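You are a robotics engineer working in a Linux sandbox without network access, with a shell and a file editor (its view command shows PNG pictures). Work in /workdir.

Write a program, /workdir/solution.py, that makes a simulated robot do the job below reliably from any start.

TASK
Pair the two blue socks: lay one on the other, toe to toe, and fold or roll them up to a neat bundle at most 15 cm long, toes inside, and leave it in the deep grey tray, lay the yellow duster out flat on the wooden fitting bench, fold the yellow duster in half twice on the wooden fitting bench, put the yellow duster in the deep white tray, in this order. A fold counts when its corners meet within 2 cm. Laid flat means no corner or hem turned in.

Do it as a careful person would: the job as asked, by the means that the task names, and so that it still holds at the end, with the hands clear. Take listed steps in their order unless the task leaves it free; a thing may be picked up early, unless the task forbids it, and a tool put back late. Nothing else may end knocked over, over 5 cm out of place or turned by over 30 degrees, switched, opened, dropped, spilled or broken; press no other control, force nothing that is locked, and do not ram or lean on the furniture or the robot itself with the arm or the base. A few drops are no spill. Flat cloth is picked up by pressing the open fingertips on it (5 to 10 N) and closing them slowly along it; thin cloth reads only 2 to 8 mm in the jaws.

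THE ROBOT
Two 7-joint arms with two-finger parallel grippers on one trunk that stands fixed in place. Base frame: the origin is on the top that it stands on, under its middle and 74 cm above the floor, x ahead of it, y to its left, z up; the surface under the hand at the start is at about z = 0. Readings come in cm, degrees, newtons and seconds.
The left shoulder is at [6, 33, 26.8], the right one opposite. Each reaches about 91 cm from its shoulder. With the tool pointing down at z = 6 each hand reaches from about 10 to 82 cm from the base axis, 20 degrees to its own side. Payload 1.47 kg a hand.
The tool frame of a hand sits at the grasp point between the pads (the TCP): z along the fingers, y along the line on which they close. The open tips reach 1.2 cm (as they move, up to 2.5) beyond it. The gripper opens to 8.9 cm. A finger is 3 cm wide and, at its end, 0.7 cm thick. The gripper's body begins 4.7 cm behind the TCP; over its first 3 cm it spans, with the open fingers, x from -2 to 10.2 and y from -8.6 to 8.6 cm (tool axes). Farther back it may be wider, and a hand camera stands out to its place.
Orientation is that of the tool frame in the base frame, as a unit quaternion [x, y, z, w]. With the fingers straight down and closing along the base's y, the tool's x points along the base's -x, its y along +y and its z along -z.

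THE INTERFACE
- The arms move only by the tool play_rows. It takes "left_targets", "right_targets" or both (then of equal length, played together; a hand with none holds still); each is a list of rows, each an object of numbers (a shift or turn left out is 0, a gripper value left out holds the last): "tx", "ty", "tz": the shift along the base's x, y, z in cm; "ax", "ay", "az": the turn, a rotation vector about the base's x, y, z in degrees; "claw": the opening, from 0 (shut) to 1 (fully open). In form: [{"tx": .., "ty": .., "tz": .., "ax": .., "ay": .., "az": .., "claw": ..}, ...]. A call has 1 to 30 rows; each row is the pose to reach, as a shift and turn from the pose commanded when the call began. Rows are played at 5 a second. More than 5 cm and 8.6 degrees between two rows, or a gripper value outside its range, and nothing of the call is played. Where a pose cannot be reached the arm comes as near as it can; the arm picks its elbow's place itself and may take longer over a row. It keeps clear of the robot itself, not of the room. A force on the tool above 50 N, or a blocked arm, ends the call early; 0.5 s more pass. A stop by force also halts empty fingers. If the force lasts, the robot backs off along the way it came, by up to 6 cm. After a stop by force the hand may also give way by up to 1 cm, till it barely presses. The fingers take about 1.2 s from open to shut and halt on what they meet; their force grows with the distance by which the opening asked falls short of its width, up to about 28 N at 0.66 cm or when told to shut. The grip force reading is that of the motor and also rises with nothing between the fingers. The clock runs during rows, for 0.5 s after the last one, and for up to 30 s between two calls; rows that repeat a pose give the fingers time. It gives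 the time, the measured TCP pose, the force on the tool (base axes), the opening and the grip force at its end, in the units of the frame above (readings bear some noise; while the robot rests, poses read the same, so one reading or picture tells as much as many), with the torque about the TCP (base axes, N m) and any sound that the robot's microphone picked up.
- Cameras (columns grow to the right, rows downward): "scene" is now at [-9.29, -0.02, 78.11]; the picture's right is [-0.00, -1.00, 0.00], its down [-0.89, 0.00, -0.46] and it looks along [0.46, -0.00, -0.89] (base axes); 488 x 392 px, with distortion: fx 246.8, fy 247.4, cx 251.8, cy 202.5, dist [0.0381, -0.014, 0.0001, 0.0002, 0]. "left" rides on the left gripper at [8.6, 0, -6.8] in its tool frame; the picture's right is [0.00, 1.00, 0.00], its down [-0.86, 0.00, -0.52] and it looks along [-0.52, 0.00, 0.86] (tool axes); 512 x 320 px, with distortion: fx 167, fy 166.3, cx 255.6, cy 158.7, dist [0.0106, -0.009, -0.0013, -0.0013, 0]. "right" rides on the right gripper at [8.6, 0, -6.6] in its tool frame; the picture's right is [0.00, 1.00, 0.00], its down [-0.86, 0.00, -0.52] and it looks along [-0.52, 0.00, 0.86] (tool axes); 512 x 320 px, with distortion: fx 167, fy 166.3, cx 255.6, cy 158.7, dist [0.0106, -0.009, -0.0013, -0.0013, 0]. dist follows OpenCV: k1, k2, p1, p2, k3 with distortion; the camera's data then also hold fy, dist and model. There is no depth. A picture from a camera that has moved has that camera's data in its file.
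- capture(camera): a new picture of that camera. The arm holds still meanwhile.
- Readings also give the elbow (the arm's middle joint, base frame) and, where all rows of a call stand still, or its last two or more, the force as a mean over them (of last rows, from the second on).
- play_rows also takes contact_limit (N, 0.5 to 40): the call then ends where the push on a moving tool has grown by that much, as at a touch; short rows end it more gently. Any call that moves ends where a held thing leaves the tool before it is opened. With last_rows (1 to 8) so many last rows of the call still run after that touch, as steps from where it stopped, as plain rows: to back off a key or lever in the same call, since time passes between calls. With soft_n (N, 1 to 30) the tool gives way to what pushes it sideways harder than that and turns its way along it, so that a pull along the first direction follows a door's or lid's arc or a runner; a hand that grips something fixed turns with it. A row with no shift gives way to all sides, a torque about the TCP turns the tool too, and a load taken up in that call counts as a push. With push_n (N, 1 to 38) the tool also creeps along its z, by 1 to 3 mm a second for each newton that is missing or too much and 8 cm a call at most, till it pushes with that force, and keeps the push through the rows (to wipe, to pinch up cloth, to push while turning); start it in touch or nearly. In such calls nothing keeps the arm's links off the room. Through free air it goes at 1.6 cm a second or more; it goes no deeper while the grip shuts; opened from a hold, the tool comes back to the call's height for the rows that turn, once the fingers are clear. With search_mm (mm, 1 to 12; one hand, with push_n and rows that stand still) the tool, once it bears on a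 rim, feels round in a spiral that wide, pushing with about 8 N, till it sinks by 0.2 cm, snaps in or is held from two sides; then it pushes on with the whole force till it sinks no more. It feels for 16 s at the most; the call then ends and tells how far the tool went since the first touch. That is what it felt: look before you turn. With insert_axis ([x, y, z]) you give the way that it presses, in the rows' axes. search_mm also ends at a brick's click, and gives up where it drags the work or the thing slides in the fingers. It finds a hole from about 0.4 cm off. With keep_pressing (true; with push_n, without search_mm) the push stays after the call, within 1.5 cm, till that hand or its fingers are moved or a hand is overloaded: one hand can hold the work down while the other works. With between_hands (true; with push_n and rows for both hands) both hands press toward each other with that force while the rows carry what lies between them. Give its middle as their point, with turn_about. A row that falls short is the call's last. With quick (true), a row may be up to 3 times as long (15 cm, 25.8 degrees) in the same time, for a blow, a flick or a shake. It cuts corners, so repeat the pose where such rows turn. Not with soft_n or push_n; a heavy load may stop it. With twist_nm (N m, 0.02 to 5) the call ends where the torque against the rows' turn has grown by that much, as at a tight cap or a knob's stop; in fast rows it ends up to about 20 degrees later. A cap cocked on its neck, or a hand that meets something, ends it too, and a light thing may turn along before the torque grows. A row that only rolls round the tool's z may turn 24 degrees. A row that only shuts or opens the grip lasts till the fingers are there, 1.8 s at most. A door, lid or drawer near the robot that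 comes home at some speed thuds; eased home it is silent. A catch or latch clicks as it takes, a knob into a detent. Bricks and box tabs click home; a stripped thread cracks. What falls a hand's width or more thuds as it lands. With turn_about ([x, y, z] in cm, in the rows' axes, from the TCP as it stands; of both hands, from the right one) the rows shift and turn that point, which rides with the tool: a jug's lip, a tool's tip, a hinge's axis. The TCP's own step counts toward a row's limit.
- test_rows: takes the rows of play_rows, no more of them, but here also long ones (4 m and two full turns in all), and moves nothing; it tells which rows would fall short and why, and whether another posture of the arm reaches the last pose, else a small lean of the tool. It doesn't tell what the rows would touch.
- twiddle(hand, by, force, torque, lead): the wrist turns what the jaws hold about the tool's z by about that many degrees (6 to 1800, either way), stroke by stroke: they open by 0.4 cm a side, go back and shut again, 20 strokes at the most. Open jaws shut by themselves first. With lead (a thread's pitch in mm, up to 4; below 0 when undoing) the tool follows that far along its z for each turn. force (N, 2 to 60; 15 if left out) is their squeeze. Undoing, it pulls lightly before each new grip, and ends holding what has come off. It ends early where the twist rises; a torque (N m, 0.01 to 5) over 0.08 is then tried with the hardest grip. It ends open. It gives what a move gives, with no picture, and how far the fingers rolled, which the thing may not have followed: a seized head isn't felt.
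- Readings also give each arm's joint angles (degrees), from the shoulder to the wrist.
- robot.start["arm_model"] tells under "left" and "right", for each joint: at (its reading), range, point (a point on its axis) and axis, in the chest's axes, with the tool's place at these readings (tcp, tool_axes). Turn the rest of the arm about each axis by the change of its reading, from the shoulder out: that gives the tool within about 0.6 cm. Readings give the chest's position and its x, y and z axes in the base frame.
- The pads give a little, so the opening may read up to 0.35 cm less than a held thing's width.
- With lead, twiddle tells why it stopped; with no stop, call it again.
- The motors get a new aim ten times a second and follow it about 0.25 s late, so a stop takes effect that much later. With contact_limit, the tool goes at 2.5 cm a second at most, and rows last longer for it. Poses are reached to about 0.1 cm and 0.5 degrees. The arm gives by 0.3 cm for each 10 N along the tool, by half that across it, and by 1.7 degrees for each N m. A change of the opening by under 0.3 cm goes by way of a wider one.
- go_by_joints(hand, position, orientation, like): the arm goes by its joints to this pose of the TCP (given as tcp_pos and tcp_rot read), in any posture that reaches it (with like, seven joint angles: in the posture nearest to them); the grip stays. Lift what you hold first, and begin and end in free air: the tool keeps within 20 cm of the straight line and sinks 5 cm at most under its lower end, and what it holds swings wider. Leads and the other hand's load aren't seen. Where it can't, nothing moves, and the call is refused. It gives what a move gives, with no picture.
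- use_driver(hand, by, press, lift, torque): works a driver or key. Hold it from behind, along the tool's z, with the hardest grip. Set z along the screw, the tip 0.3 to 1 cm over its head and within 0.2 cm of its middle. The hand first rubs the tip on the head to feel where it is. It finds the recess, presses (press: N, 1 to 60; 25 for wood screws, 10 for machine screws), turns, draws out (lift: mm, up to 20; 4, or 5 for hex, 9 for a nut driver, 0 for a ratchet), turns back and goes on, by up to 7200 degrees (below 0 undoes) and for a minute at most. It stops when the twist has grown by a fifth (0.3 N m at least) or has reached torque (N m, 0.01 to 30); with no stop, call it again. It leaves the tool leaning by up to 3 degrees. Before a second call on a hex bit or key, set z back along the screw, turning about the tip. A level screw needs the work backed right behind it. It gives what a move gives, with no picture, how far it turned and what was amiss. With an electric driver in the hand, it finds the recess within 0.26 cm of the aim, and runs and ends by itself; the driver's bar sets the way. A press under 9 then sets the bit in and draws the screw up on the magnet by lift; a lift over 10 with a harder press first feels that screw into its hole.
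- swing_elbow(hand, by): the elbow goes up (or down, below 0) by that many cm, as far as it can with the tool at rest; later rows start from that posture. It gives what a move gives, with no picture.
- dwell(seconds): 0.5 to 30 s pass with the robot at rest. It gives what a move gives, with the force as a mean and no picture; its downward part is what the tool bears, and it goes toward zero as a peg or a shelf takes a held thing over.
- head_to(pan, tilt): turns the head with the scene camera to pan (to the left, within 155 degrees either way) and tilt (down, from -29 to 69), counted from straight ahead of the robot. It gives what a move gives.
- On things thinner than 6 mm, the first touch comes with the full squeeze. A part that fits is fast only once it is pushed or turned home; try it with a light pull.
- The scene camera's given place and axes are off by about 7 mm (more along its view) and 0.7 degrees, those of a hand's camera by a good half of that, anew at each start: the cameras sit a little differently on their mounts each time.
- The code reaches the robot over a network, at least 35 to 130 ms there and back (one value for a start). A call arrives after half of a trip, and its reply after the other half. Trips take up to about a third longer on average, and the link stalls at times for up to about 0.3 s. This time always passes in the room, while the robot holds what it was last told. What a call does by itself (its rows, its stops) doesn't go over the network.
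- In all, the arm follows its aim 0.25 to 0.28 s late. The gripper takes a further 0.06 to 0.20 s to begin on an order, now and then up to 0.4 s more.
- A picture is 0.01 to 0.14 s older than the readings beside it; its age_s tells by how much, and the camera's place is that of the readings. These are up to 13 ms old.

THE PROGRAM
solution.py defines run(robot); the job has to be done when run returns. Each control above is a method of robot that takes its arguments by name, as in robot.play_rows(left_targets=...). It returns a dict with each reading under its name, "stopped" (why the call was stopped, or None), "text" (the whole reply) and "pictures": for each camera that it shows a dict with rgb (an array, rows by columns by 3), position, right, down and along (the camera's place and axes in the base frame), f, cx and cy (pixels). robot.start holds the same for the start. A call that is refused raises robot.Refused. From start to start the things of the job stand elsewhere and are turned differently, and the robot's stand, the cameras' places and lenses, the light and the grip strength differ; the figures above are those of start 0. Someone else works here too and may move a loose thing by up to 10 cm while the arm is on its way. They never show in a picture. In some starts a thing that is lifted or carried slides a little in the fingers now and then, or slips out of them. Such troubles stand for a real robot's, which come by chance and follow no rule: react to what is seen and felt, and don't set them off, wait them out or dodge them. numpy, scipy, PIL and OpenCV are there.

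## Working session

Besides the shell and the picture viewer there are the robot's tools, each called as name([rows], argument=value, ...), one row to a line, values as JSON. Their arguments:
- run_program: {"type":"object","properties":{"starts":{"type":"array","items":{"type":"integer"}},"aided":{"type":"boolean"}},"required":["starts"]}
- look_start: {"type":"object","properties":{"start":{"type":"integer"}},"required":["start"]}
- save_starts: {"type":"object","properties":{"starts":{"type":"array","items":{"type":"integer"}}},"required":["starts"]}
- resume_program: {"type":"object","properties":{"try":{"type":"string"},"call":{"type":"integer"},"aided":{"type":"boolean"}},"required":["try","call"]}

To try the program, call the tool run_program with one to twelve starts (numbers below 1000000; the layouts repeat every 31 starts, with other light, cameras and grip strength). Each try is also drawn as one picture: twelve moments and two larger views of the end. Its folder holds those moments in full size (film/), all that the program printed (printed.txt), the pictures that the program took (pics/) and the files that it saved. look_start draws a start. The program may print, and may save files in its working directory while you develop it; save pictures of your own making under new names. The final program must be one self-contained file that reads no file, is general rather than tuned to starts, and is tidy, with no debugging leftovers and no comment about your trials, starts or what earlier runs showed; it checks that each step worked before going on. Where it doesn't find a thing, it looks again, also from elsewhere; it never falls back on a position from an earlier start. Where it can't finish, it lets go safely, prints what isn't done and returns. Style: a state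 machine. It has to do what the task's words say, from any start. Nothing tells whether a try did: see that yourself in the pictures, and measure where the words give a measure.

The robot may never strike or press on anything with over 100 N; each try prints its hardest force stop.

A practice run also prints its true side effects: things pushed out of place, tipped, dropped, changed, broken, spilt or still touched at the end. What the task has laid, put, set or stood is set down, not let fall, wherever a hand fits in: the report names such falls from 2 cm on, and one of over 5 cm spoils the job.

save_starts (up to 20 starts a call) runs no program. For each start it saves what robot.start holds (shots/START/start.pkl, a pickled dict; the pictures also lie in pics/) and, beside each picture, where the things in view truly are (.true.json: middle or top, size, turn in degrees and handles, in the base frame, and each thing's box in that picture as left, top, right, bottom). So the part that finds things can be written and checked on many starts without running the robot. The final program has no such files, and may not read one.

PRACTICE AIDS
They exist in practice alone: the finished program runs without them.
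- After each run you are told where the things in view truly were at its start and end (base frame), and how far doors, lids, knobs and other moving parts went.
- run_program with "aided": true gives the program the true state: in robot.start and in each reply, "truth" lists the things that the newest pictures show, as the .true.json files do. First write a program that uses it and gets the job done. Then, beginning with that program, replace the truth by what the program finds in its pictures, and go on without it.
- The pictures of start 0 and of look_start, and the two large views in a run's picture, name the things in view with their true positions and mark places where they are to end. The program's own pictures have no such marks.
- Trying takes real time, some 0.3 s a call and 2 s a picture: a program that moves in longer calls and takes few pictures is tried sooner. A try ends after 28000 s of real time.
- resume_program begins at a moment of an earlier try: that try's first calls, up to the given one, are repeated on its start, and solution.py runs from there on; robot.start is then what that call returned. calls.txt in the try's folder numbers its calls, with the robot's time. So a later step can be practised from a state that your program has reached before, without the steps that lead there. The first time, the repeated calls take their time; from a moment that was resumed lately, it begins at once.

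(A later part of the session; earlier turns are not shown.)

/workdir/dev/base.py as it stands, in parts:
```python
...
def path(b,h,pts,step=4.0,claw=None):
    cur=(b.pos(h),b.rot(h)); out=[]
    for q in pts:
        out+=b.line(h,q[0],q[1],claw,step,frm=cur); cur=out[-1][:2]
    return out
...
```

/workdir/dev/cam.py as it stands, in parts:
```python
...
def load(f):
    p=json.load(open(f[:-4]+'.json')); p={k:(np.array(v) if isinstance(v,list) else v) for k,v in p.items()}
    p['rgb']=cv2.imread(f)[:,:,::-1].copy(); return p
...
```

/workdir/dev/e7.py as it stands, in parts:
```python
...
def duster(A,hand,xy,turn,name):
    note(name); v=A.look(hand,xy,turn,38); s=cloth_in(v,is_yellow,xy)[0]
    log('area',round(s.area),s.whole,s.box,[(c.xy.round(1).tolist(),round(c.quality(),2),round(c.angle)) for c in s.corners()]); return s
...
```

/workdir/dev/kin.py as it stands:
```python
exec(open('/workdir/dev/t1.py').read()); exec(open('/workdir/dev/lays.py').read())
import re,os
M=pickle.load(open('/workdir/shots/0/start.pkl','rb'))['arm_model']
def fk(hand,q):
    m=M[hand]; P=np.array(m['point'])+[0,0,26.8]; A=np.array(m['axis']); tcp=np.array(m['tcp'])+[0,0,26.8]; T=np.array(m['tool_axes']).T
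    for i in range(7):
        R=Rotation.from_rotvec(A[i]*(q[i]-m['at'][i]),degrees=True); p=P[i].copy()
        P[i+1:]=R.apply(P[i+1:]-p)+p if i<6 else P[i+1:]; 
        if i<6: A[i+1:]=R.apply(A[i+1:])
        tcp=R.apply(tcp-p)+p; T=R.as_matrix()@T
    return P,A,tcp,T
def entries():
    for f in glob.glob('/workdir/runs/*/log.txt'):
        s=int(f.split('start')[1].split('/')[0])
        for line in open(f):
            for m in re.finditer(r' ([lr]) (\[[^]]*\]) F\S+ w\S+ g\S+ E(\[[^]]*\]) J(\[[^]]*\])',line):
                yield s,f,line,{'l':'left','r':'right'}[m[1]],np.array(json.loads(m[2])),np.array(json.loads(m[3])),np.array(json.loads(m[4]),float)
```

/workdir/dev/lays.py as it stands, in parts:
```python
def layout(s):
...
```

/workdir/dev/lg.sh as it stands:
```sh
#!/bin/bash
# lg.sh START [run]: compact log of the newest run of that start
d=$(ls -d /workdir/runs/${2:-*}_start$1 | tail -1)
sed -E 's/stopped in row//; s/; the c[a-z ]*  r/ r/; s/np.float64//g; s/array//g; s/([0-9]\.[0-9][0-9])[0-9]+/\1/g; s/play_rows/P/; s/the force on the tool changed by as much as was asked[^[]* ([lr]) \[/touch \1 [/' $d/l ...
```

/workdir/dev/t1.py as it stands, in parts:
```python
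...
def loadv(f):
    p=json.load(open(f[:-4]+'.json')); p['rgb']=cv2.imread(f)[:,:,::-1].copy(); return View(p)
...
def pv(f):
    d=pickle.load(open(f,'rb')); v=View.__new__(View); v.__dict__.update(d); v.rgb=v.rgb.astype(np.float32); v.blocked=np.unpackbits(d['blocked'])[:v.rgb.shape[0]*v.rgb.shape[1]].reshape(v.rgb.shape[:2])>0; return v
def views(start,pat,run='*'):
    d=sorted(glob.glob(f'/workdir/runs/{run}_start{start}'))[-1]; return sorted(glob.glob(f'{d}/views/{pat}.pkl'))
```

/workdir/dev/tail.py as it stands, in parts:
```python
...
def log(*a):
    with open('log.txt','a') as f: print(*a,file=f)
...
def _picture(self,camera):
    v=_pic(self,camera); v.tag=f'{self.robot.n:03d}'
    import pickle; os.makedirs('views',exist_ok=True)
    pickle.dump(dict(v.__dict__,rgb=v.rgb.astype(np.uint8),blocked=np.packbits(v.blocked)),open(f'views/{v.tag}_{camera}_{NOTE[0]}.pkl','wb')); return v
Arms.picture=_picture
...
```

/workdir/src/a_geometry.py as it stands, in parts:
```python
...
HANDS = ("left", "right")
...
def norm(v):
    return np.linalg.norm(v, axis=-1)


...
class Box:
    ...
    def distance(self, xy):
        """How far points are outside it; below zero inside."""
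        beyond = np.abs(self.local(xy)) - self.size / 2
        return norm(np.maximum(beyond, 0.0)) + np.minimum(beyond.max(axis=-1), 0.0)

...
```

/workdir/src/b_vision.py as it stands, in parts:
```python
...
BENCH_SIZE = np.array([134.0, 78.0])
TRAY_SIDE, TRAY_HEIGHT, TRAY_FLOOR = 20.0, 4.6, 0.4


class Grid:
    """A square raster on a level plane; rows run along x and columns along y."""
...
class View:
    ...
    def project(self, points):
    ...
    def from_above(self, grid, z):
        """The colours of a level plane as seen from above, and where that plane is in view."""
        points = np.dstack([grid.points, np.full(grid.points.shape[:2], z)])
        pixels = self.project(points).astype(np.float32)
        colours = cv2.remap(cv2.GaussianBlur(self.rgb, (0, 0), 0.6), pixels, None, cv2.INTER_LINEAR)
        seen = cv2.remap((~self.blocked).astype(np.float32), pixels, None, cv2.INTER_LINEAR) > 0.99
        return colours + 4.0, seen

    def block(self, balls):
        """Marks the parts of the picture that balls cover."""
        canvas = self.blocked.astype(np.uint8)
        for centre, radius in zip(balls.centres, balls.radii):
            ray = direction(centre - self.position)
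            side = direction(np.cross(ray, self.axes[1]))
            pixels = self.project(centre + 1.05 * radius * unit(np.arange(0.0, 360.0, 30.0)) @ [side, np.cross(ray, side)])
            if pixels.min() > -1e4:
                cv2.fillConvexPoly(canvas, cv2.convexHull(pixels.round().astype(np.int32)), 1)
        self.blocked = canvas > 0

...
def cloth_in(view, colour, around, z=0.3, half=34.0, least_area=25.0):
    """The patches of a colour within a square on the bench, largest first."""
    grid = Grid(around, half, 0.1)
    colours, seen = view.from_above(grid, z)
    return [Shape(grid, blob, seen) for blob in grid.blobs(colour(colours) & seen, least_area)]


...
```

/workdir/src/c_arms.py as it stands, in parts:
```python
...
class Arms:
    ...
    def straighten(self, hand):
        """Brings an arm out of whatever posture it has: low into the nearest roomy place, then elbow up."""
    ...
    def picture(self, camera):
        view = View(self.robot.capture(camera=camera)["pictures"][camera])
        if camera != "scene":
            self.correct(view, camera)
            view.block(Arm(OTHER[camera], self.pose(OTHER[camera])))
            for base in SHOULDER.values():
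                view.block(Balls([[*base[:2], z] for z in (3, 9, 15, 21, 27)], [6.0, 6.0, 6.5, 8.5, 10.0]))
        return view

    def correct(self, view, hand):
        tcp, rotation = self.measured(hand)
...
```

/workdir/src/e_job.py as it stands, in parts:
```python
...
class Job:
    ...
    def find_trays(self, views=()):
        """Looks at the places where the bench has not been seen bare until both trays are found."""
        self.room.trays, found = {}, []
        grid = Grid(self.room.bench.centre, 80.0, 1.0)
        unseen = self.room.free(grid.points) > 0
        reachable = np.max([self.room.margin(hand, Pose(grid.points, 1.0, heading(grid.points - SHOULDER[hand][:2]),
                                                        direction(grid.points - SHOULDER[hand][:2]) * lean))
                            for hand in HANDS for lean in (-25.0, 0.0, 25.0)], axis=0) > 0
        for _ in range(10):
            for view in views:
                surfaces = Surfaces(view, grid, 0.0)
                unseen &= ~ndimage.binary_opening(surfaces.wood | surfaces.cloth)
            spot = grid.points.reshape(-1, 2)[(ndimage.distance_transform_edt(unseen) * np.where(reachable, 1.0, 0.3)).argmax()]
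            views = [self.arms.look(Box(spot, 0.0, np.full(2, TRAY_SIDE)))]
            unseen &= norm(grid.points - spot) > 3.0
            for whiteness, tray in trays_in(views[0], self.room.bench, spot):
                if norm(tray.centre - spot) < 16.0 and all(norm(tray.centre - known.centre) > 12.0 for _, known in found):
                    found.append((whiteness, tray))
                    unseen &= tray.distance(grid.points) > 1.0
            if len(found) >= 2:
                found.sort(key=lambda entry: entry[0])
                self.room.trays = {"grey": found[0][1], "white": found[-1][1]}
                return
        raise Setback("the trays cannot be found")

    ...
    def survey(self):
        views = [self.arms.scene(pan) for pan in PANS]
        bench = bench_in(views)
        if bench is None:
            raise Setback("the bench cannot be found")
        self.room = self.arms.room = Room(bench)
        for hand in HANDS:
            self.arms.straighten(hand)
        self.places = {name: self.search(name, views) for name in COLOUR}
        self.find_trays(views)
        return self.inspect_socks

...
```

View /workdir/view/a.png

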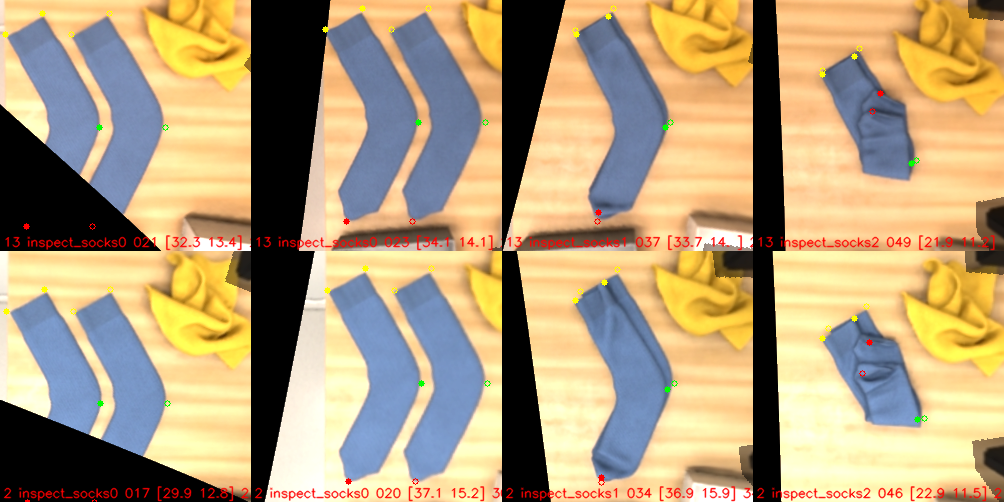

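```bash
cd /workdir; cat > /tmp/a.py <<'EOF'
exec(open('/workdir/dev/kin.py').read())
for s in range(31):
    th=[t for c in('scene','left','right') for t in json.load(open(f'/workdir/shots/{s}/pics/000_{c}.true.json'))['things']]
    so=[np.array(t['own_corners'])[:,:2] for t in th if 'sock' in t['name']]; R=layout(s); d=np.array(R.duster['own_corners'])[:,:2]
    a=so[0]; near=min(t.distance(x).min() for t in R.trays.values() for x in so)
    print(s,'sock',round(norm(a[0]-a[2:].mean(0)),1),round(norm(a[2]-a[3]),1),'tray gap',round(near,1),'| heap',R.duster['lies_open'],R.duster['top_z'],np.round(norm(d-np.roll(d,1,0))).astype(int),'| trays',{k:np.round(t.centre).astype(int).tolist() for k,t in R.trays.items()})
EOF
python /tmp/a.py
```

```text
0 sock 35.7 7.6 tray gap 4.9 | heap 0.3 5.6 [ 6 11 19 22] | trays {'white': [25, 10], 'grey': [7, 55]}
1 sock 35.7 7.6 tray gap 1.5 | heap 0.3 5.6 [ 6 11 19 22] | trays {'white': [30, 34], 'grey': [11, 70]}
2 sock 35.6 7.6 tray gap 5.3 | heap 0.3 5.6 [ 6 11 19 22] | trays {'white': [7, 53], 'grey': [2, 79]}
3 sock 35.6 7.5 tray gap 2.3 | heap 0.3 5.6 [ 6 11 19 22] | trays {'white': [16, 11], 'grey': [37, 52]}
4 sock 35.7 7.6 tray gap 3.7 | heap 0.3 5.6 [ 6 11 19 22] | trays {'white': [21, 16], 'grey': [8, 53]}
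5 sock 35.6 7.5 tray gap 1.0 | heap 0.3 5.6 [ 6 11 19 22] | trays {'white': [37, 14], 'grey': [46, 58]}
6 sock 35.6 7.6 tray gap 1.6 | heap 0.3 5.6 [ 6 11 19 22] | trays {'white': [13, 51], 'grey': [5, 81]}
7 sock 35.7 7.6 tray gap 0.8 | heap 0.3 5.6 [ 6 11 19 22] | trays {'white': [16, 13], 'grey': [12, 52]}
8 sock 35.6 7.6 tray gap 1.6 | heap 0.3 5.6 [ 6 11 19 22] | trays {'white': [24, 15], 'grey': [10, 54]}
9 sock 35.6 7.6 tray gap 3.4 | heap 0.3 5.6 [ 6 11 19 22] | trays {'white': [24, 18], 'grey': [8, 52]}
10 sock 35.7 7.5 tray gap 2.6 | heap 0.3 5.6 [ 6 11 19 22] | trays {'white': [28, 41], 'grey': [46, 62]}
11 sock 35.6 7.6 tray gap 4.1 | heap 0.3 5.6 [ 6 11 19 22] | trays {'white': [22, 17], 'grey': [8, 51]}
12 sock 35.7 7.5 tray gap 3.7 | heap 0.3 5.6 [ 6 11 19 22] | trays {'white': [26, 38], 'grey': [44, 60]}
13 sock 35.7 7.6 tray gap 2.2 | heap 0.3 5.6 [ 6 11 19 22] | trays {'white': [6, 51], 'grey': [5, 79]}
14 sock 35.7 7.6 tray gap 4.0 | heap 0.3 5.6 [ 6 11 19 22] | trays {'white': [26, 44], 'grey': [8, 72]}
15 sock 35.7 7.6 tray gap 2.8 | heap 0.3 5.6 [ 6 11 19 22] | trays {'white': [29, 20], 'grey': [9, 54]}
16 sock 35.6 7.6 tray gap 1.0 | heap 0.3 5.6 [ 6 11 19 22] | trays {'white': [5, 53], 'grey': [6, 79]}
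17 sock 35.7 7.6 tray gap 11.3 | heap 0.3 5.6 [ 6 11 19 22] | trays {'white': [5, 55]}
18 sock 35.7 7.6 tray gap 10.0 | heap 0.3 5.6 [ 6 11 19 22] | trays {'white': [30, 20]}
19 sock 35.6 7.6 tray gap 5.5 | heap 0.3 5.6 [ 6 11 19 22] | trays {'white': [30, 21], 'grey': [7, 54]}
20 sock 35.6 7.6 tray gap 4.8 | heap 0.3 5.6 [ 6 11 19 22] | trays {'white': [18, 14], 'grey': [7, 52]}
21 sock 35.6 7.5 tray gap 3.0 | heap 0.3 5.6 [ 6 11 19 22] | trays {'white': [18, 14], 'grey': [35, 50]}
22 sock 35.6 7.6 tray gap 5.1 | heap 0.3 5.6 [ 6 11 19 22] | trays {'white': [5, 55], 'grey': [2, 80]}
23 sock 35.7 7.6 tray gap 8.7 | heap 0.3 5.6 [ 6 11 19 22] | trays {'white': [16, 53]}
24 sock 35.7 7.5 tray gap 4.5 | heap 0.3 5.6 [ 6 11 19 22] | trays {'white': [25, 22], 'grey': [42, 59]}
25 sock 35.7 7.5 tray gap 1.5 | heap 0.3 5.6 [ 6 11 19 22] | trays {'white': [29, 41], 'grey': [45, 58]}
26 sock 35.6 7.6 tray gap 2.7 | heap 0.3 5.6 [ 6 11 19 22] | trays {'white': [24, 13], 'grey': [9, 50]}
27 sock 35.6 7.5 tray gap 2.1 | heap 0.3 5.6 [ 6 11 19 22] | trays {'white': [30, 46], 'grey': [48, 62]}
28 sock 35.6 7.6 tray gap 3.6 | heap 0.3 5.6 [ 6 11 19 22] | trays {'white': [30, 36], 'grey': [43, 59]}
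29 sock 35.6 7.6 tray gap 1.2 | heap 0.3 5.6 [ 6 11 19 22] | trays {'white': [4, 52], 'grey': [6, 78]}
30 sock 35.6 7.6 tray gap 3.9 | heap 0.3 5.6 [ 6 11 19 22] | trays {'white': [29, 25], 'grey': [3, 64]}
```

```bash
cd /workdir; cat > /tmp/a.py <<'EOF'
exec(open('/workdir/dev/kin.py').read())
for s in (13,2):
  d=f'/workdir/runs/022_start{s}'
  js=sorted(glob.glob(d+'/pics/*left.json'))
  for f in views(s,'*left*')[:5]:
    v=pv(f)
    best=min(js,key=lambda j:norm(np.array(json.load(open(j))['position'])-v.position)); p=json.load(open(best))
    print(s,os.path.basename(f),v.position,v.position-p['position'],v.focal,v.middle,v.lens[:2],v.axes[2])
EOF
python /tmp/a.py; W=250 dev/lg.sh 13 | grep -v "   T" | sed -n '30,44p'; python - <<'EOF'
import cv2,glob,numpy as np
fs=sorted(glob.glob('/workdir/runs/022_start13/pics/*left.png')); print(fs)
cv2.imwrite('/workdir/view/a.png',np.hstack([cv2.imread(fs[i]) for i in (0,-3)]))
EOF
```

```text
13 017_left_survey.pkl [12.53 53.14 35.39] [ 0.32  0.28 -0.75] [167.  166.3] [255.6 158.7] [ 0.01 -0.01] [ 0.31  0.03 -0.95]
13 019_left_survey.pkl [ 5.62 81.05 35.35] [ 0.31  0.25 -0.79] [167.  166.3] [255.6 158.7] [ 0.01 -0.01] [ 0.31  0.   -0.95]
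13 021_left_inspect_socks0.pkl [43.68 74.49 35.3 ] [ 0.38 -0.01 -0.81] [167.  166.3] [255.6 158.7] [ 0.01 -0.01] [ 0.23 -0.21 -0.95]
13 023_left_inspect_socks0.pkl [31.82 77.44 35.31] [ 0.2  -0.33 -0.82] [167.  166.3] [255.6 158.7] [ 0.01 -0.01] [-0.04 -0.31 -0.95]
13 026_left_stack_socks.pkl [19.58 91.77 19.61] [ 0.23 -0.48 -0.73] [167.  166.3] [255.6 158.7] [ 0.01 -0.01] [-0.01 -0.52 -0.86]
2 013_left_survey.pkl [16.31 51.47 36.34] [-0.01 -0.08  0.21] [167.  166.3] [255.6 158.7] [ 0.01 -0.01] [ 0.31 -0.04 -0.95]
2 015_left_survey.pkl [ 1.25 78.52 36.37] [-0.04 -0.08  0.17] [167.  166.3] [255.6 158.7] [ 0.01 -0.01] [ 0.3  -0.09 -0.95]
2 017_left_inspect_socks0.pkl [45.06 73.44 36.36] [-0.04 -0.09  0.21] [167.  166.3] [255.6 158.7] [ 0.01 -0.01] [ 0.29 -0.12 -0.95]
2 020_left_inspect_socks0.pkl [35.62 77.62 44.38] [-0.09  0.02  0.2 ] [167.  166.3] [255.6 158.7] [ 0.01 -0.01] [-0.06 -0.31 -0.95]
2 023_left_stack_socks.pkl [18.72 92.49 20.42] [-0.1   0.05  0.19] [167.  166.3] [255.6 158.7] [ 0.01 -0.01] [ 0.   -0.52 -0.86]
[19] capture  r1 t  left
ROOM (([-1.16, -0.29]), [('grey', (0.2)), ('white', (0.6))])
== inspect_socks0
[20] go_by_joints  r2 t30.7   l [48.44,69.91,27.51] F[0.7,-0.4,-0.1] w8.89 g0.1 E[18,40,53] J[-28,19,-10,85,-10,79,103]
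     like [-35, 19, 0, 83, 0, 81, 103]
[21] capture  r1 t  left
[22] go_by_joints  r2 t33.3   l [30.76,70.94,27.51] F[0.2,0.0,-0.4] w8.89 g0.1 E[5,32,56] J[-56,-13,2,127,-7,55,32]
     like [-53, -14, 0, 125, 0, 57, 29]
[23] capture  r1 t  left
SEEN [(271, [34.1, 14.1], [34.0, 83.0]), (259, [33.9, 13.7], [34.0, 71.0])]
== stack_socks
[24] P 1 r2 t35.7   l [30.76,70.69,28.79] F[-0.6,-0.5,-1.0] w3.01 g0.1 E[5,31,56] J[-56,-14,2,125,-7,58,32]
[25] go_by_joints  r1 t37.2   l [19.12,83.62,13.47] F[-0.2,0.5,0.6] w3.01 g0.0 E[10,46,54] J[-73,16,-3,113,1,51,12]
     like [-75, 16, 0, 113, 0, 51, 13]
[26] capture  r1 t  left
['/workdir/runs/022_start13/pics/000_left.png', '/workdir/runs/022_start13/pics/020_left.png', '/workdir/runs/022_start13/pics/022_left.png', '/workdir/runs/022_start13/pics/025_left.png', '/workdir/runs/022_start13/pics/027_left.png', '/workdir/runs/022_start13/pics/031_left.png', '/workdir/runs/022_start13/pics/045_left.png', '/workdir/runs/022_start13/pics/048_left.png', '/workdir/runs/022_start13/pics/060_left.png', '/workdir/runs/022_start13/pics/063_left.png']
```

View /workdir/view/a.png

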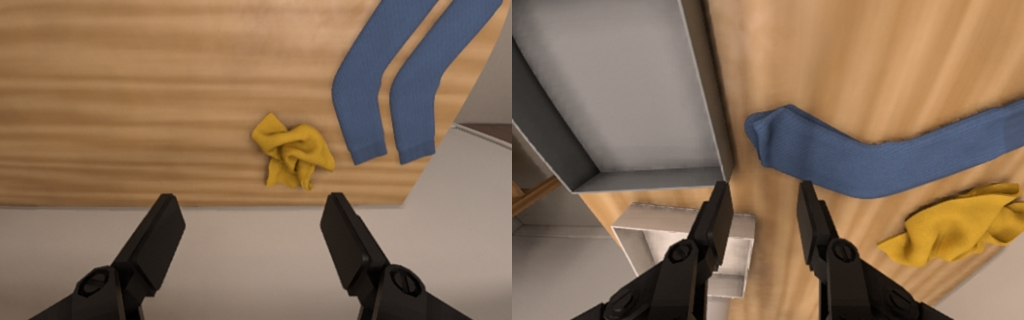

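```bash
cd /workdir; cat > /tmp/a.py <<'EOF'
exec(open('/workdir/dev/kin.py').read())
rows=[]
for s in sorted(map(int,os.listdir('shots'))):
  for cam in('left','right'):
    v=loadv(f'shots/{s}/pics/000_{cam}.png'); th=json.load(open(f'shots/{s}/pics/000_{cam}.true.json'))['things']
    def col(p,r=2):
        u,w=v.project(np.array(p,float)).round().astype(int)
        if not(5<u<505 and 5<w<175): return None
        return np.median(v.rgb[w-r:w+r+1,u-r:u+r+1].reshape(-1,3),axis=0)+4
    c=v.rgb[:170].reshape(-1,3)+4; L=np.log(c); warm=L[:,0]-L[:,2]; gb=L[:,1]-L[:,2]
    wood=(warm>0.4)&(gb<0.62)
    if wood.sum()<3000: continue
    W=np.median(L[wood],axis=0); o={'wood':np.exp(W)}
    for t in th:
        if 'sock' in t['name']:
            k=np.array(t['own_corners']); x=col(k[1]*0.3+k[2:].mean(0)*0.7)
            if x is not None: o['sock']=x
        if 'grey' in t['name'] and 'top' in t:
            x=col(t['top']); 
            if x is not None: o['grey']=x
        if 'duster' in t['name']:
            y=c[gb>0.85]
            if len(y)>200: o['yell']=np.median(y,axis=0)
    rows.append((s,cam,o))
f=lambda x:np.log([x[2]/x[0],x[2]/x[1]])
for k in('wood','sock','grey','yell'):
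    a=np.array([np.r_[f(o[k]),f(o[k])-f(o['wood']),o[k][1]] for s,c,o in rows if k in o]); print(k,len(a)); print(np.percentile(a,[0,5,50,95,100],axis=0).T)
print([(s,c,f(o['sock']).round(2),f(o['wood']).round(2)) for s,c,o in rows if s==13 and 'sock' in o])
EOF
python /tmp/a.py
```

```text
wood 108
[[ -0.67  -0.59  -0.5   -0.44  -0.43]
 [ -0.39  -0.37  -0.31  -0.27  -0.25]
 [  0.     0.     0.     0.     0.  ]
 [  0.     0.     0.     0.     0.  ]
 [109.   120.7  144.   167.3  177.  ]]
sock 56
[[  0.36   0.44   0.53   0.64   0.65]
 [  0.23   0.25   0.3    0.36   0.37]
 [  0.99   1.     1.03   1.09   1.1 ]
 [  0.59   0.6    0.62   0.64   0.65]
 [ 75.    82.5   96.5  116.   119.  ]]
grey 21
[[ -0.1   -0.07   0.05   0.12   0.21]
 [ -0.03  -0.03   0.03   0.07   0.08]
 [  0.52   0.52   0.56   0.58   0.64]
 [  0.31   0.32   0.34   0.37   0.39]
 [148.   150.   168.   196.   202.  ]]
yell 100
[[ -1.62  -1.39  -1.25  -1.13  -1.09]
 [ -1.3   -1.11  -1.02  -0.94  -0.93]
 [ -1.1   -0.81  -0.73  -0.68  -0.65]
 [ -0.99  -0.74  -0.7   -0.66  -0.64]
 [ 99.   115.95 146.   166.   177.  ]]
[(13, 'left', array([0.36, 0.23], dtype=float32), array([-0.67, -0.39], dtype=float32))]
```

```bash
cd /workdir; python - <<'EOF'
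p='src/b_vision.py'; s=open(p).read()
s=s.replace('''TRAY_SIDE, TRAY_HEIGHT, TRAY_FLOOR = 20.0, 4.6, 0.4
''','''TRAY_SIDE, TRAY_HEIGHT, TRAY_FLOOR = 20.0, 4.6, 0.4
WOOD = np.array([1.21, 1.0, 0.733])     # the bench's red, green and blue in neutral light
''')
s=s.replace('''    def block(self, balls):''','''    def balance(self, bench):
        """Takes the colour cast out of the picture, judged by the bench's wood."""
        grid = Grid(bench.centre, 80.0, 1.0)
        colours, seen = self.from_above(grid, 0.0)
        tint = colours / colours[..., 1:2] / WOOD
        wood = seen & (bench.distance(grid.points) < -2.0) & (np.abs(np.log(tint)) < [0.13, 1.0, 0.2]).all(axis=-1)
        if wood.sum() > 100:
            self.rgb = (self.rgb + 4.0) / np.median(tint[wood], axis=0) - 4.0

    def block(self, balls):''')
s=s.replace('self.rgb = (self.rgb + 4.0) / np.median(tint[wood], axis=0) - 4.0','self.rgb = ((self.rgb + 4.0) / np.median(tint[wood], axis=0) - 4.0).astype(np.float32)')
open(p,'w').write(s)
p='src/c_arms.py'; s=open(p).read()
s=s.replace('''[6.0, 6.0, 6.5, 8.5, 10.0]))
''','''[6.0, 6.0, 6.5, 8.5, 10.0]))
        if self.room:
            view.balance(self.room.bench)
''')
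open(p,'w').write(s)
p='src/e_job.py'; s=open(p).read()
s=s.replace('''        for hand in HANDS:
            self.arms.straighten(hand)
''','''        for view in views:
            view.balance(bench)
        for hand in HANDS:
            self.arms.straighten(hand)
''')
open(p,'w').write(s)
p='dev/tail.py'; s=open(p).read()
s=s.replace('v.rgb.astype(np.uint8)','np.clip(v.rgb+0.5,0,255).astype(np.uint8)')
open(p,'w').write(s)
EOF
cat > /tmp/a.py <<'EOF'
exec(open('/workdir/dev/kin.py').read())
for s in (13,2,0,7,14,21,5):
  R=layout(s); f=views(s,'*inspect_socks0')[-1]; v=pv(f); a=[round(x.area) for x in cloth_in(v,is_blue,v.position[:2],half=45)]; r0=v.rgb.copy(); v.balance(R.bench)
  print(s,a,[(round(x.area),x.box.size.round(1).tolist()) for x in cloth_in(v,is_blue,v.position[:2],half=45)],(v.rgb.mean((0,1))/r0.mean((0,1))))
EOF
python /tmp/a.py; dev/build.sh dev/tail.py dev/drive.py dev/e13.py
```

```text
13 [271, 259] [(312, [37.3, 15.3]), (309, [37.3, 15.1])] [0.92 1.   1.08]
2 [307, 301] [(311, [37.1, 15.2]), (307, [37.1, 15.0])] [0.98 1.   1.04]
0 [307, 303] [(310, [37.2, 15.2]), (307, [37.1, 15.0])] [0.97 1.   1.  ]
7 [312, 312] [(309, [37.8, 15.1]), (309, [37.0, 15.2])] [1.02 1.   0.98]
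14 [307, 304] [(309, [37.0, 15.2]), (306, [37.0, 15.0])] [1.   1.   1.03]
21 [314, 311] [(310, [37.0, 15.2]), (306, [37.0, 14.9])] [1.03 1.   0.98]
5 [305, 303] [(308, [36.9, 15.1]), (307, [37.0, 14.9])] [0.99 1.   1.02]
1482 solution.py
```

run_program(starts=[0,5,13,24,7,14], aided=true)

```text
start 0: the program ran to its end; ended at 258 s after 156 calls; force stops 0; side effects: none; picture: runs/023_start0/film.png
truly, at the start (base frame, cm): blue sock middle [40.0, 58.6, 0.3], its own corners (two of the hem, then the upper outer ends) [[21.9, 63.0, 0.6], [39.4, 50.2, 0.2], [59.4, 60.1, 0.3], [55.7, 66.7, 0.6]], the middle of its top edge [37.2, 59.8, 0.2], 100% lying open; blue sock middle [40.0, 46.9, 0.3], its own corners (two of the hem, then the upper outer ends) [[21.9, 51.3, 0.6], [39.4, 38.5, 0.2], [59.4, 48.4, 0.3], [55.7, 55.0, 0.6]], the middle of its top edge [37.2, 48.1, 0.2], 100% lying open; yellow duster middle [56.2, 32.4, 1.9], its own corners [[65.4, 38.7, 1.5], [64.7, 28.0, 0.3], [45.4, 26.5, 0.5], [60.3, 42.5, 1.5]], 30% lying open; wooden fitting bench top [34.5, -0.5, 0.0], turned -90.0 degrees; deep white tray top [25.5, 9.8, 0.4], turned -34.0 degrees; deep white tray middle [25.5, 9.8, 2.3], turned -34.0 degrees; deep grey tray middle [7.2, 54.9, 2.3], turned -92.0 degrees
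truly, at the end (base frame, cm): deep grey tray top [7.2, 54.9, 0.4], turned -92.0 degrees; blue sock middle [5.1, 55.8, 2.8], its own corners (two of the hem, then the upper outer ends) [[5.6, 61.1, 0.8], [9.6, 60.9, 2.4], [2.2, 60.6, 0.7], [2.4, 56.1, 0.5]], the middle of its top edge [3.8, 55.9, 5.1], 30% lying open; blue sock middle [5.7, 56.2, 2.7], its own corners (two of the hem, then the upper outer ends) [[3.6, 57.7, 2.5], [10.8, 58.9, 1.5], [5.1, 60.4, 0.6], [4.9, 55.7, 0.5]], the middle of its top edge [3.4, 57.8, 4.6], 29% lying open; yellow duster middle [25.2, 10.3, 2.6], its own corners [[20.1, 4.5, 0.8], [14.7, 9.4, 0.7], [17.0, 7.0, 1.3], [21.4, 5.4, 0.7]], 24% lying open; wooden fitting bench top [34.5, -0.5, 0.0], turned -90.0 degrees; deep white tray top [25.5, 9.8, 0.4], turned -34.0 degrees; deep grey tray middle [7.2, 54.9, 2.3], turned -92.0 degrees; deep white tray middle [25.5, 9.8, 2.3], turned -34.0 degrees

start 5: the program ran to its end; ended at 289 s after 170 calls; force stops 1, the hardest at 66 N; side effects: none; picture: runs/023_start5/film.png
truly, at the start (base frame, cm): deep grey tray top [45.9, 58.1, 0.4], turned -135.0 degrees; blue sock middle [73.3, 45.0, 0.3], its own corners (two of the hem, then the upper outer ends) [[63.6, 60.9, 0.6], [66.9, 39.5, 0.2], [88.1, 32.3, 0.3], [90.0, 39.6, 0.6]], the middle of its top edge [72.1, 47.8, 0.2], 100% lying open; blue sock middle [65.0, 36.7, 0.3], its own corners (two of the hem, then the upper outer ends) [[55.3, 52.6, 0.6], [58.6, 31.2, 0.2], [79.8, 24.0, 0.3], [81.8, 31.3, 0.6]], the middle of its top edge [63.8, 39.5, 0.2], 100% lying open; yellow duster middle [66.2, 15.0, 1.9], its own corners [[77.2, 12.9, 1.5], [69.1, 5.9, 0.3], [54.4, 18.4, 0.5], [76.2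, 19.2, 1.5]], 30% lying open; wooden fitting bench top [27.6, 7.1, 0.0], turned -135.0 degrees; deep white tray top [36.6, 14.0, 0.4], turned -48.0 degrees; deep grey tray middle [45.9, 58.1, 2.3], turned -135.0 degrees; deep white tray middle [36.6, 14.0, 2.3], turned -48.0 degrees
truly, at the end (base frame, cm): deep grey tray top [45.2, 58.8, 0.4], turned -135.0 degrees; blue sock middle [45.6, 58.3, 2.8], its own corners (two of the hem, then the upper outer ends) [[48.8, 58.2, 1.5], [51.2, 60.0, 4.5], [50.3, 60.5, 2.0], [47.6, 60.9, 0.5]], the middle of its top edge [44.4, 60.2, 1.8], 24% lying open; blue sock middle [46.1, 58.5, 2.9], its own corners (two of the hem, then the upper outer ends) [[47.2, 60.0, 3.5], [51.5, 58.8, 4.2], [51.8, 58.7, 1.1], [48.6, 61.1, 0.5]], the middle of its top edge [44.8, 61.5, 1.6], 26% lying open; yellow duster middle [61.6, 9.8, 1.3], its own corners [[76.4, 3.0, 0.3], [50.0, 0.4, 1.0], [63.2, 10.2, 0.8], [60.6, 1.4, 0.6]], 41% lying open; wooden fitting bench top [27.6, 7.1, 0.0], turned -135.0 degrees; deep white tray top [36.6, 14.0, 0.4], turned -48.0 degrees; deep white tray middle [36.6, 14.0, 2.3], turned -48.0 degrees

start 13: the program ran to its end; ended at 282 s after 171 calls; force stops 0; side effects: none; picture: runs/023_start13/film.png
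truly, at the start (base frame, cm): deep grey tray top [5.0, 79.0, 0.4], turned -86.0 degrees; blue sock middle [35.0, 83.6, 0.3], its own corners (two of the hem, then the upper outer ends) [[16.9, 88.0, 0.6], [34.4, 75.2, 0.2], [54.4, 85.1, 0.3], [50.7, 91.7, 0.6]], the middle of its top edge [32.2, 84.8, 0.2], 100% lying open; blue sock middle [35.0, 71.9, 0.3], its own corners (two of the hem, then the upper outer ends) [[16.9, 76.3, 0.6], [34.4, 63.5, 0.2], [54.4, 73.4, 0.3], [50.7, 80.0, 0.6]], the middle of its top edge [32.2, 73.1, 0.2], 100% lying open; yellow duster middle [51.2, 57.4, 1.9], its own corners [[60.4, 63.7, 1.5], [59.7, 53.0, 0.3], [40.4, 51.5, 0.5], [55.3, 67.5, 1.5]], 30% lying open; wooden fitting bench top [29.5, 24.5, 0.0], turned -90.0 degrees; deep white tray middle [6.0, 50.8, 2.3], turned -98.0 degrees
truly, at the end (base frame, cm): deep grey tray top [4.6, 79.2, 0.4], turned -86.0 degrees; blue sock middle [4.7, 78.4, 2.7], its own corners (two of the hem, then the upper outer ends) [[8.7, 82.1, 0.9], [8.2, 82.5, 2.6], [4.9, 84.6, 1.0], [0.0, 82.3, 0.6]], the middle of its top edge [1.8, 77.6, 3.2], 30% lying open; blue sock middle [5.0, 78.5, 2.7], its own corners (two of the hem, then the upper outer ends) [[5.7, 80.9, 2.5], [9.2, 81.2, 3.0], [5.6, 83.5, 0.6], [2.4, 83.1, 0.6]], the middle of its top edge [1.5, 79.5, 4.1], 27% lying open; yellow duster middle [6.3, 50.7, 2.5], its own corners [[2.8, 45.0, 0.7], [-3.0, 45.6, 0.7], [-0.5, 44.2, 1.8], [5.0, 47.0, 0.7]], 25% lying open; wooden fitting bench top [29.5, 24.5, 0.0], turned -90.0 degrees; deep white tray top [6.0, 50.8, 0.4], turned -98.0 degrees; deep white tray middle [6.0, 50.8, 2.3], turned -98.0 degrees; deep grey tray middle [4.6, 79.2, 2.3], turned -86.0 degrees

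start 24: the program ran to its end; ended at 150 s after 93 calls; force stops 0; side effects: none; picture: runs/023_start24/film.png
truly, at the start (base frame, cm): deep grey tray top [41.9, 58.9, 0.4], turned -132.0 degrees; blue sock middle [69.7, 41.5, 0.3], its own corners (two of the hem, then the upper outer ends) [[60.0, 57.3, 0.6], [63.3, 35.9, 0.2], [84.6, 28.7, 0.3], [86.5, 36.0, 0.6]], the middle of its top edge [68.6, 44.2, 0.2], 100% lying open; blue sock middle [61.5, 33.2, 0.3], its own corners (two of the hem, then the upper outer ends) [[51.8, 49.0, 0.6], [55.1, 27.7, 0.2], [76.3, 20.5, 0.3], [78.2, 27.8, 0.6]], the middle of its top edge [60.3, 35.9, 0.2], 100% lying open; yellow duster middle [62.7, 11.5, 1.9], its own corners [[73.6, 9.4, 1.5], [65.5, 2.4, 0.3], [50.8, 14.9, 0.5], [72.7, 15.6, 1.5]], 30% lying open; wooden fitting bench top [24.0, 3.5, 0.0], turned -135.0 degrees; deep white tray top [25.4, 22.0, 0.4], turned -20.0 degrees; deep grey tray middle [41.9, 58.9, 2.3], turned -132.0 degrees; deep white tray middle [25.4, 22.0, 2.3], turned -20.0 degrees
truly, at the end (base frame, cm): deep grey tray top [41.9, 58.9, 0.4], turned -132.0 degrees; blue sock middle [40.8, 59.8, 2.6], its own corners (two of the hem, then the upper outer ends) [[43.2, 58.8, 0.7], [47.4, 61.1, 4.2], [44.9, 60.5, 2.0], [42.1, 61.3, 0.5]], the middle of its top edge [40.2, 62.5, 1.1], 29% lying open; blue sock middle [41.6, 59.7, 2.7], its own corners (two of the hem, then the upper outer ends) [[42.0, 59.9, 3.1], [47.8, 59.2, 3.6], [45.2, 61.3, 0.6], [43.5, 61.4, 0.5]], the middle of its top edge [41.2, 64.8, 2.3], 30% lying open; yellow duster middle [48.9, -5.9, 1.0], its own corners [[61.7, -4.1, 1.0], [60.3, -8.9, 0.3], [37.9, -13.2, 0.3], [39.3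, 6.7, 0.5]], 56% lying open; wooden fitting bench top [24.0, 3.5, 0.0], turned -135.0 degrees; deep white tray top [25.4, 22.0, 0.4], turned -20.0 degrees; deep white tray middle [25.4, 22.0, 2.3], turned -20.0 degrees

start 7: the program ran to its end; ended at 263 s after 164 calls; force stops 1, the hardest at 50 N; side effects: none; picture: runs/023_start7/film.png
truly, at the start (base frame, cm): blue sock middle [40.0, 58.6, 0.3], its own corners (two of the hem, then the upper outer ends) [[21.9, 63.0, 0.6], [39.4, 50.2, 0.2], [59.4, 60.1, 0.3], [55.7, 66.7, 0.6]], the middle of its top edge [37.2, 59.8, 0.2], 100% lying open; blue sock middle [40.0, 46.9, 0.3], its own corners (two of the hem, then the upper outer ends) [[21.9, 51.3, 0.6], [39.4, 38.5, 0.2], [59.4, 48.4, 0.3], [55.7, 55.0, 0.6]], the middle of its top edge [37.2, 48.1, 0.2], 100% lying open; yellow duster middle [56.2, 32.4, 1.9], its own corners [[65.4, 38.7, 1.5], [64.7, 28.0, 0.3], [45.4, 26.5, 0.5], [60.3, 42.5, 1.5]], 30% lying open; wooden fitting bench top [34.5, -0.5, 0.0], turned -90.0 degrees; deep white tray top [16.5, 13.0, 0.4], turned 88.0 degrees; deep grey tray middle [11.6, 51.8, 2.3], turned -89.0 degrees; deep white tray middle [16.5, 13.0, 2.3], turned 88.0 degrees
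truly, at the end (base frame, cm): yellow duster middle [16.2, 13.4, 2.2], its own corners [[13.3, 7.7, 0.7], [6.8, 6.4, 1.9], [8.3, 6.4, 1.4], [16.1, 10.4, 0.7]], 29% lying open; wooden fitting bench top [34.5, -0.5, 0.0], turned -90.0 degrees; deep white tray top [16.5, 13.0, 0.4], turned 88.0 degrees; deep grey tray middle [10.5, 51.6, 2.3], turned -89.0 degrees; deep white tray middle [16.5, 13.0, 2.3], turned 88.0 degrees

start 14: the program ran to its end; ended at 280 s after 171 calls; force stops 0; side effects: none; picture: runs/023_start14/film.png
truly, at the start (base frame, cm): blue sock middle [40.0, 78.6, 0.3], its own corners (two of the hem, then the upper outer ends) [[21.9, 83.0, 0.6], [39.4, 70.2, 0.2], [59.4, 80.1, 0.3], [55.7, 86.7, 0.6]], the middle of its top edge [37.2, 79.8, 0.2], 100% lying open; blue sock middle [40.0, 66.9, 0.3], its own corners (two of the hem, then the upper outer ends) [[21.9, 71.3, 0.6], [39.4, 58.5, 0.2], [59.4, 68.4, 0.3], [55.7, 75.0, 0.6]], the middle of its top edge [37.2, 68.1, 0.2], 100% lying open; yellow duster middle [56.2, 52.4, 1.9], its own corners [[65.4, 58.7, 1.5], [64.7, 48.0, 0.3], [45.4, 46.5, 0.5], [60.3, 62.5, 1.5]], 30% lying open; wooden fitting bench top [34.5, 19.5, 0.0], turned -90.0 degrees; deep white tray top [26.2, 43.5, 0.4], turned -78.0 degrees; deep white tray middle [26.2, 43.5, 2.3], turned -78.0 degrees
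truly, at the end (base frame, cm): deep grey tray top [8.4, 72.0, 0.4], turned -92.0 degrees; blue sock middle [7.5, 71.1, 2.8], its own corners (two of the hem, then the upper outer ends) [[9.6, 74.7, 1.9], [11.8, 75.5, 4.6], [8.4, 76.2, 1.6], [5.0, 73.1, 0.6]], the middle of its top edge [5.1, 71.7, 3.0], 24% lying open; blue sock middle [7.4, 71.4, 2.9], its own corners (two of the hem, then the upper outer ends) [[6.7, 72.6, 3.1], [11.7, 73.9, 3.8], [9.8, 78.1, 0.8], [6.3, 74.6, 0.5]], the middle of its top edge [4.6, 72.4, 2.7], 26% lying open; yellow duster middle [25.9, 44.2, 2.4], its own corners [[18.9, 43.5, 0.8], [20.5, 43.4, 0.7], [17.8, 47.3, 0.7], [21.1, 43.3, 2.3]], 23% lying open; wooden fitting bench top [34.5, 19.5, 0.0], turned -90.0 degrees; deep white tray top [26.2, 43.5, 0.4], turned -78.0 degrees; deep white tray middle [26.2, 43.5, 2.3], turned -78.0 degrees; deep grey tray middle [8.4, 72.0, 2.3], turned -92.0 degrees
```

```bash
cd /workdir; python dev/rep.py 023; grep -h "passed its limit" runs/023*/log.txt | cut -c1-330;  H=13 python dev/v_socks.py 6 '*socks3,*socks4' 0 5 13 24 7 14; cp view/a.png view/b.png;  K=yell H=16 python dev/v_socks.py 6 '*duster[123]' 0 13 7 14; python -c "
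import cv2,numpy as np
a,b=cv2.imread('view/b.png'),cv2.imread('view/a.png'); cv2.imwrite('view/a.png',np.vstack([a,b]))"
```

```text
0 (L0,258.0s) S1 337:37.1x15.4 toe2.0 heel3.1 cuff1.4 | S2 215:23.4x11.9 toe4.7 heel2.5 cuff1.2 in5.3,7.6 | S3 131:12.2x12.1 toe3.1 heel2.4 cuff1.2 in5.1,4.6 | S4 119:13.2x12.0 toe3.9 heel2.3 cuff2.7 in3.5,0.5 | D0 0.3 | D0 0.6 | D0 1.0 815:29.8x27.8 | D1 434:28.9x15.6 m0.7,1.3 | D2 179:16.4x11.9 m6.1 top5.5 | D3 189:16.0x14.0 m7.8 top6.0
5 (L5,289.3s) S1 349:37.0x15.8 toe0.6 heel1.7 cuff2.1 | S2 217:23.4x11.7 toe4.1 heel1.3 cuff2.1 in5.7,7.4 | S3 111:11.8x11.3 toe3.5 heel1.9 cuff2.0 in5.5,3.4 | S4 99:14.6x9.3 toe2.4 heel1.2 cuff1.5 in2.2,2.4 | D0 0.3 | !drag_duster: stopped in row 4 (left hand): the arm was blocked (hand on the | D0 0.5 | D0 0.65 | D0 0.89 | !inspect_duster0: stopped (left hand): the force on the tool passed its limit at | D0 0.89 | D0 0.74 | D0 0.75 | D0 0.41 | !spread_duster: the right hand fell short | D0 0.41
7 (L7,262.9s) !stack_socks: stopped in row 4 (left hand): the force on the tool passed its | S1 349:36.7x16.1 toe1.2 heel1.3 cuff2.3 | S2 216:23.0x12.2 toe4.3 heel1.7 cuff2.4 in5.7,5.3 | S3 128:13.0x12.5 toe3.0 heel1.4 cuff2.6 in3.9,5.0 | S4 119:13.3x11.2 toe2.7 heel1.8 cuff2.0 in2.5,3.5 | D0 0.3 | D0 0.59 | D0 1.0 816:30.0x27.9 | D1 424:28.7x15.4 m0.5,0.6 | D2 174:16.2x11.6 m5.8 top5.7 | D3 243:18.7x16.0 m10.1 top5.4
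13 (L13,282.2s) S1 345:36.9x15.8 toe0.7 heel1.5 cuff1.9 | S2 213:23.4x11.5 toe5.3 heel1.2 cuff2.1 in5.8,8.4 | S3 127:12.7x11.8 toe2.7 heel1.6 cuff2.1 in5.8,5.4 | S4 107:12.2x10.7 toe3.2 heel1.6 cuff1.6 in5.6,3.5 | D0 0.3 | D0 0.57 | D0 0.41 | D0 0.99 793:30.1x27.4 | D1 419:28.4x15.2 m0.2,0.5 | D2 195:15.9x13.1 m3.8 top5.8 | D3 203:16.0x15.7 m8.1 top6.3
14 (L14,279.5s) S1 352:37.3x15.6 toe0.7 heel1.7 cuff2.4 | S2 212:23.4x11.1 toe6.0 heel1.0 cuff2.4 in4.8,8.2 | S3 113:11.6x11.3 toe4.1 heel0.9 cuff2.4 in5.1,4.6 | S4 95:13.9x9.2 toe3.6 heel1.6 cuff2.2 in2.4,3.0 | D0 0.3 | D0 0.56 | D0 0.86 | D0 1.0 818:29.6x28.1 | D1 420:28.7x15.2 m0.5,0.9 | D2 261:17.8x15.3 m7.1 top2.7 | D3 194:15.9x13.3 m5.2 top4.8
24 (L24,150.0s) S1 363:36.9x16.2 toe0.3 heel2.6 cuff3.0 | S2 227:23.5x12.3 toe3.2 heel2.2 cuff3.0 in5.9,6.8 | S3 126:12.8x12.3 toe3.6 heel2.1 cuff2.9 in6.1,4.4 | S4 122:14.4x11.5 toe1.6 heel1.9 cuff1.0 in2.4,2.3 | D0 0.3 | !drag_duster: stopped in row 4 (left hand): the arm was blocked (hand on the | !inspect_duster0: the left hand fell short | D0 0.3 | !inspect_duster0: stopped in row 1 (left hand): the arm was blocked (hand on the | D0 0.3 | D0 0.56 | !spread_duster: the right hand fell short
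[135] go_by_joints  r2 t230.4 stopped (left hand): the force on the tool passed its limit at 66 N (the readings are from  l [37.65,-9.96,15.18] F[-10.8,5.6,3.5] w8.85 g0.1 E[15,22,52] J[46,19,11,105,-10,60,-18]
SETBACK stopped (left hand): the force on the tool passed its limit at 66 N (the readings are from after the stop) (hand on the other arm); the commanded pose is now the measured one
[22] play_rows 4 r3 t35.1 stopped in row 4 (left hand): the force on the tool passed its limit at 50 N (the readings  l [23.94,46.8,6.27] F[0.6,1.3,-0.3] w3.44 g0.1 E[-3,26,55] J[-38,-32,1,176,0,36,53]
SETBACK stopped in row 4 (left hand): the force on the tool passed its limit at 50 N (the readings are from after the stop); the commanded pose is now the measured one
```

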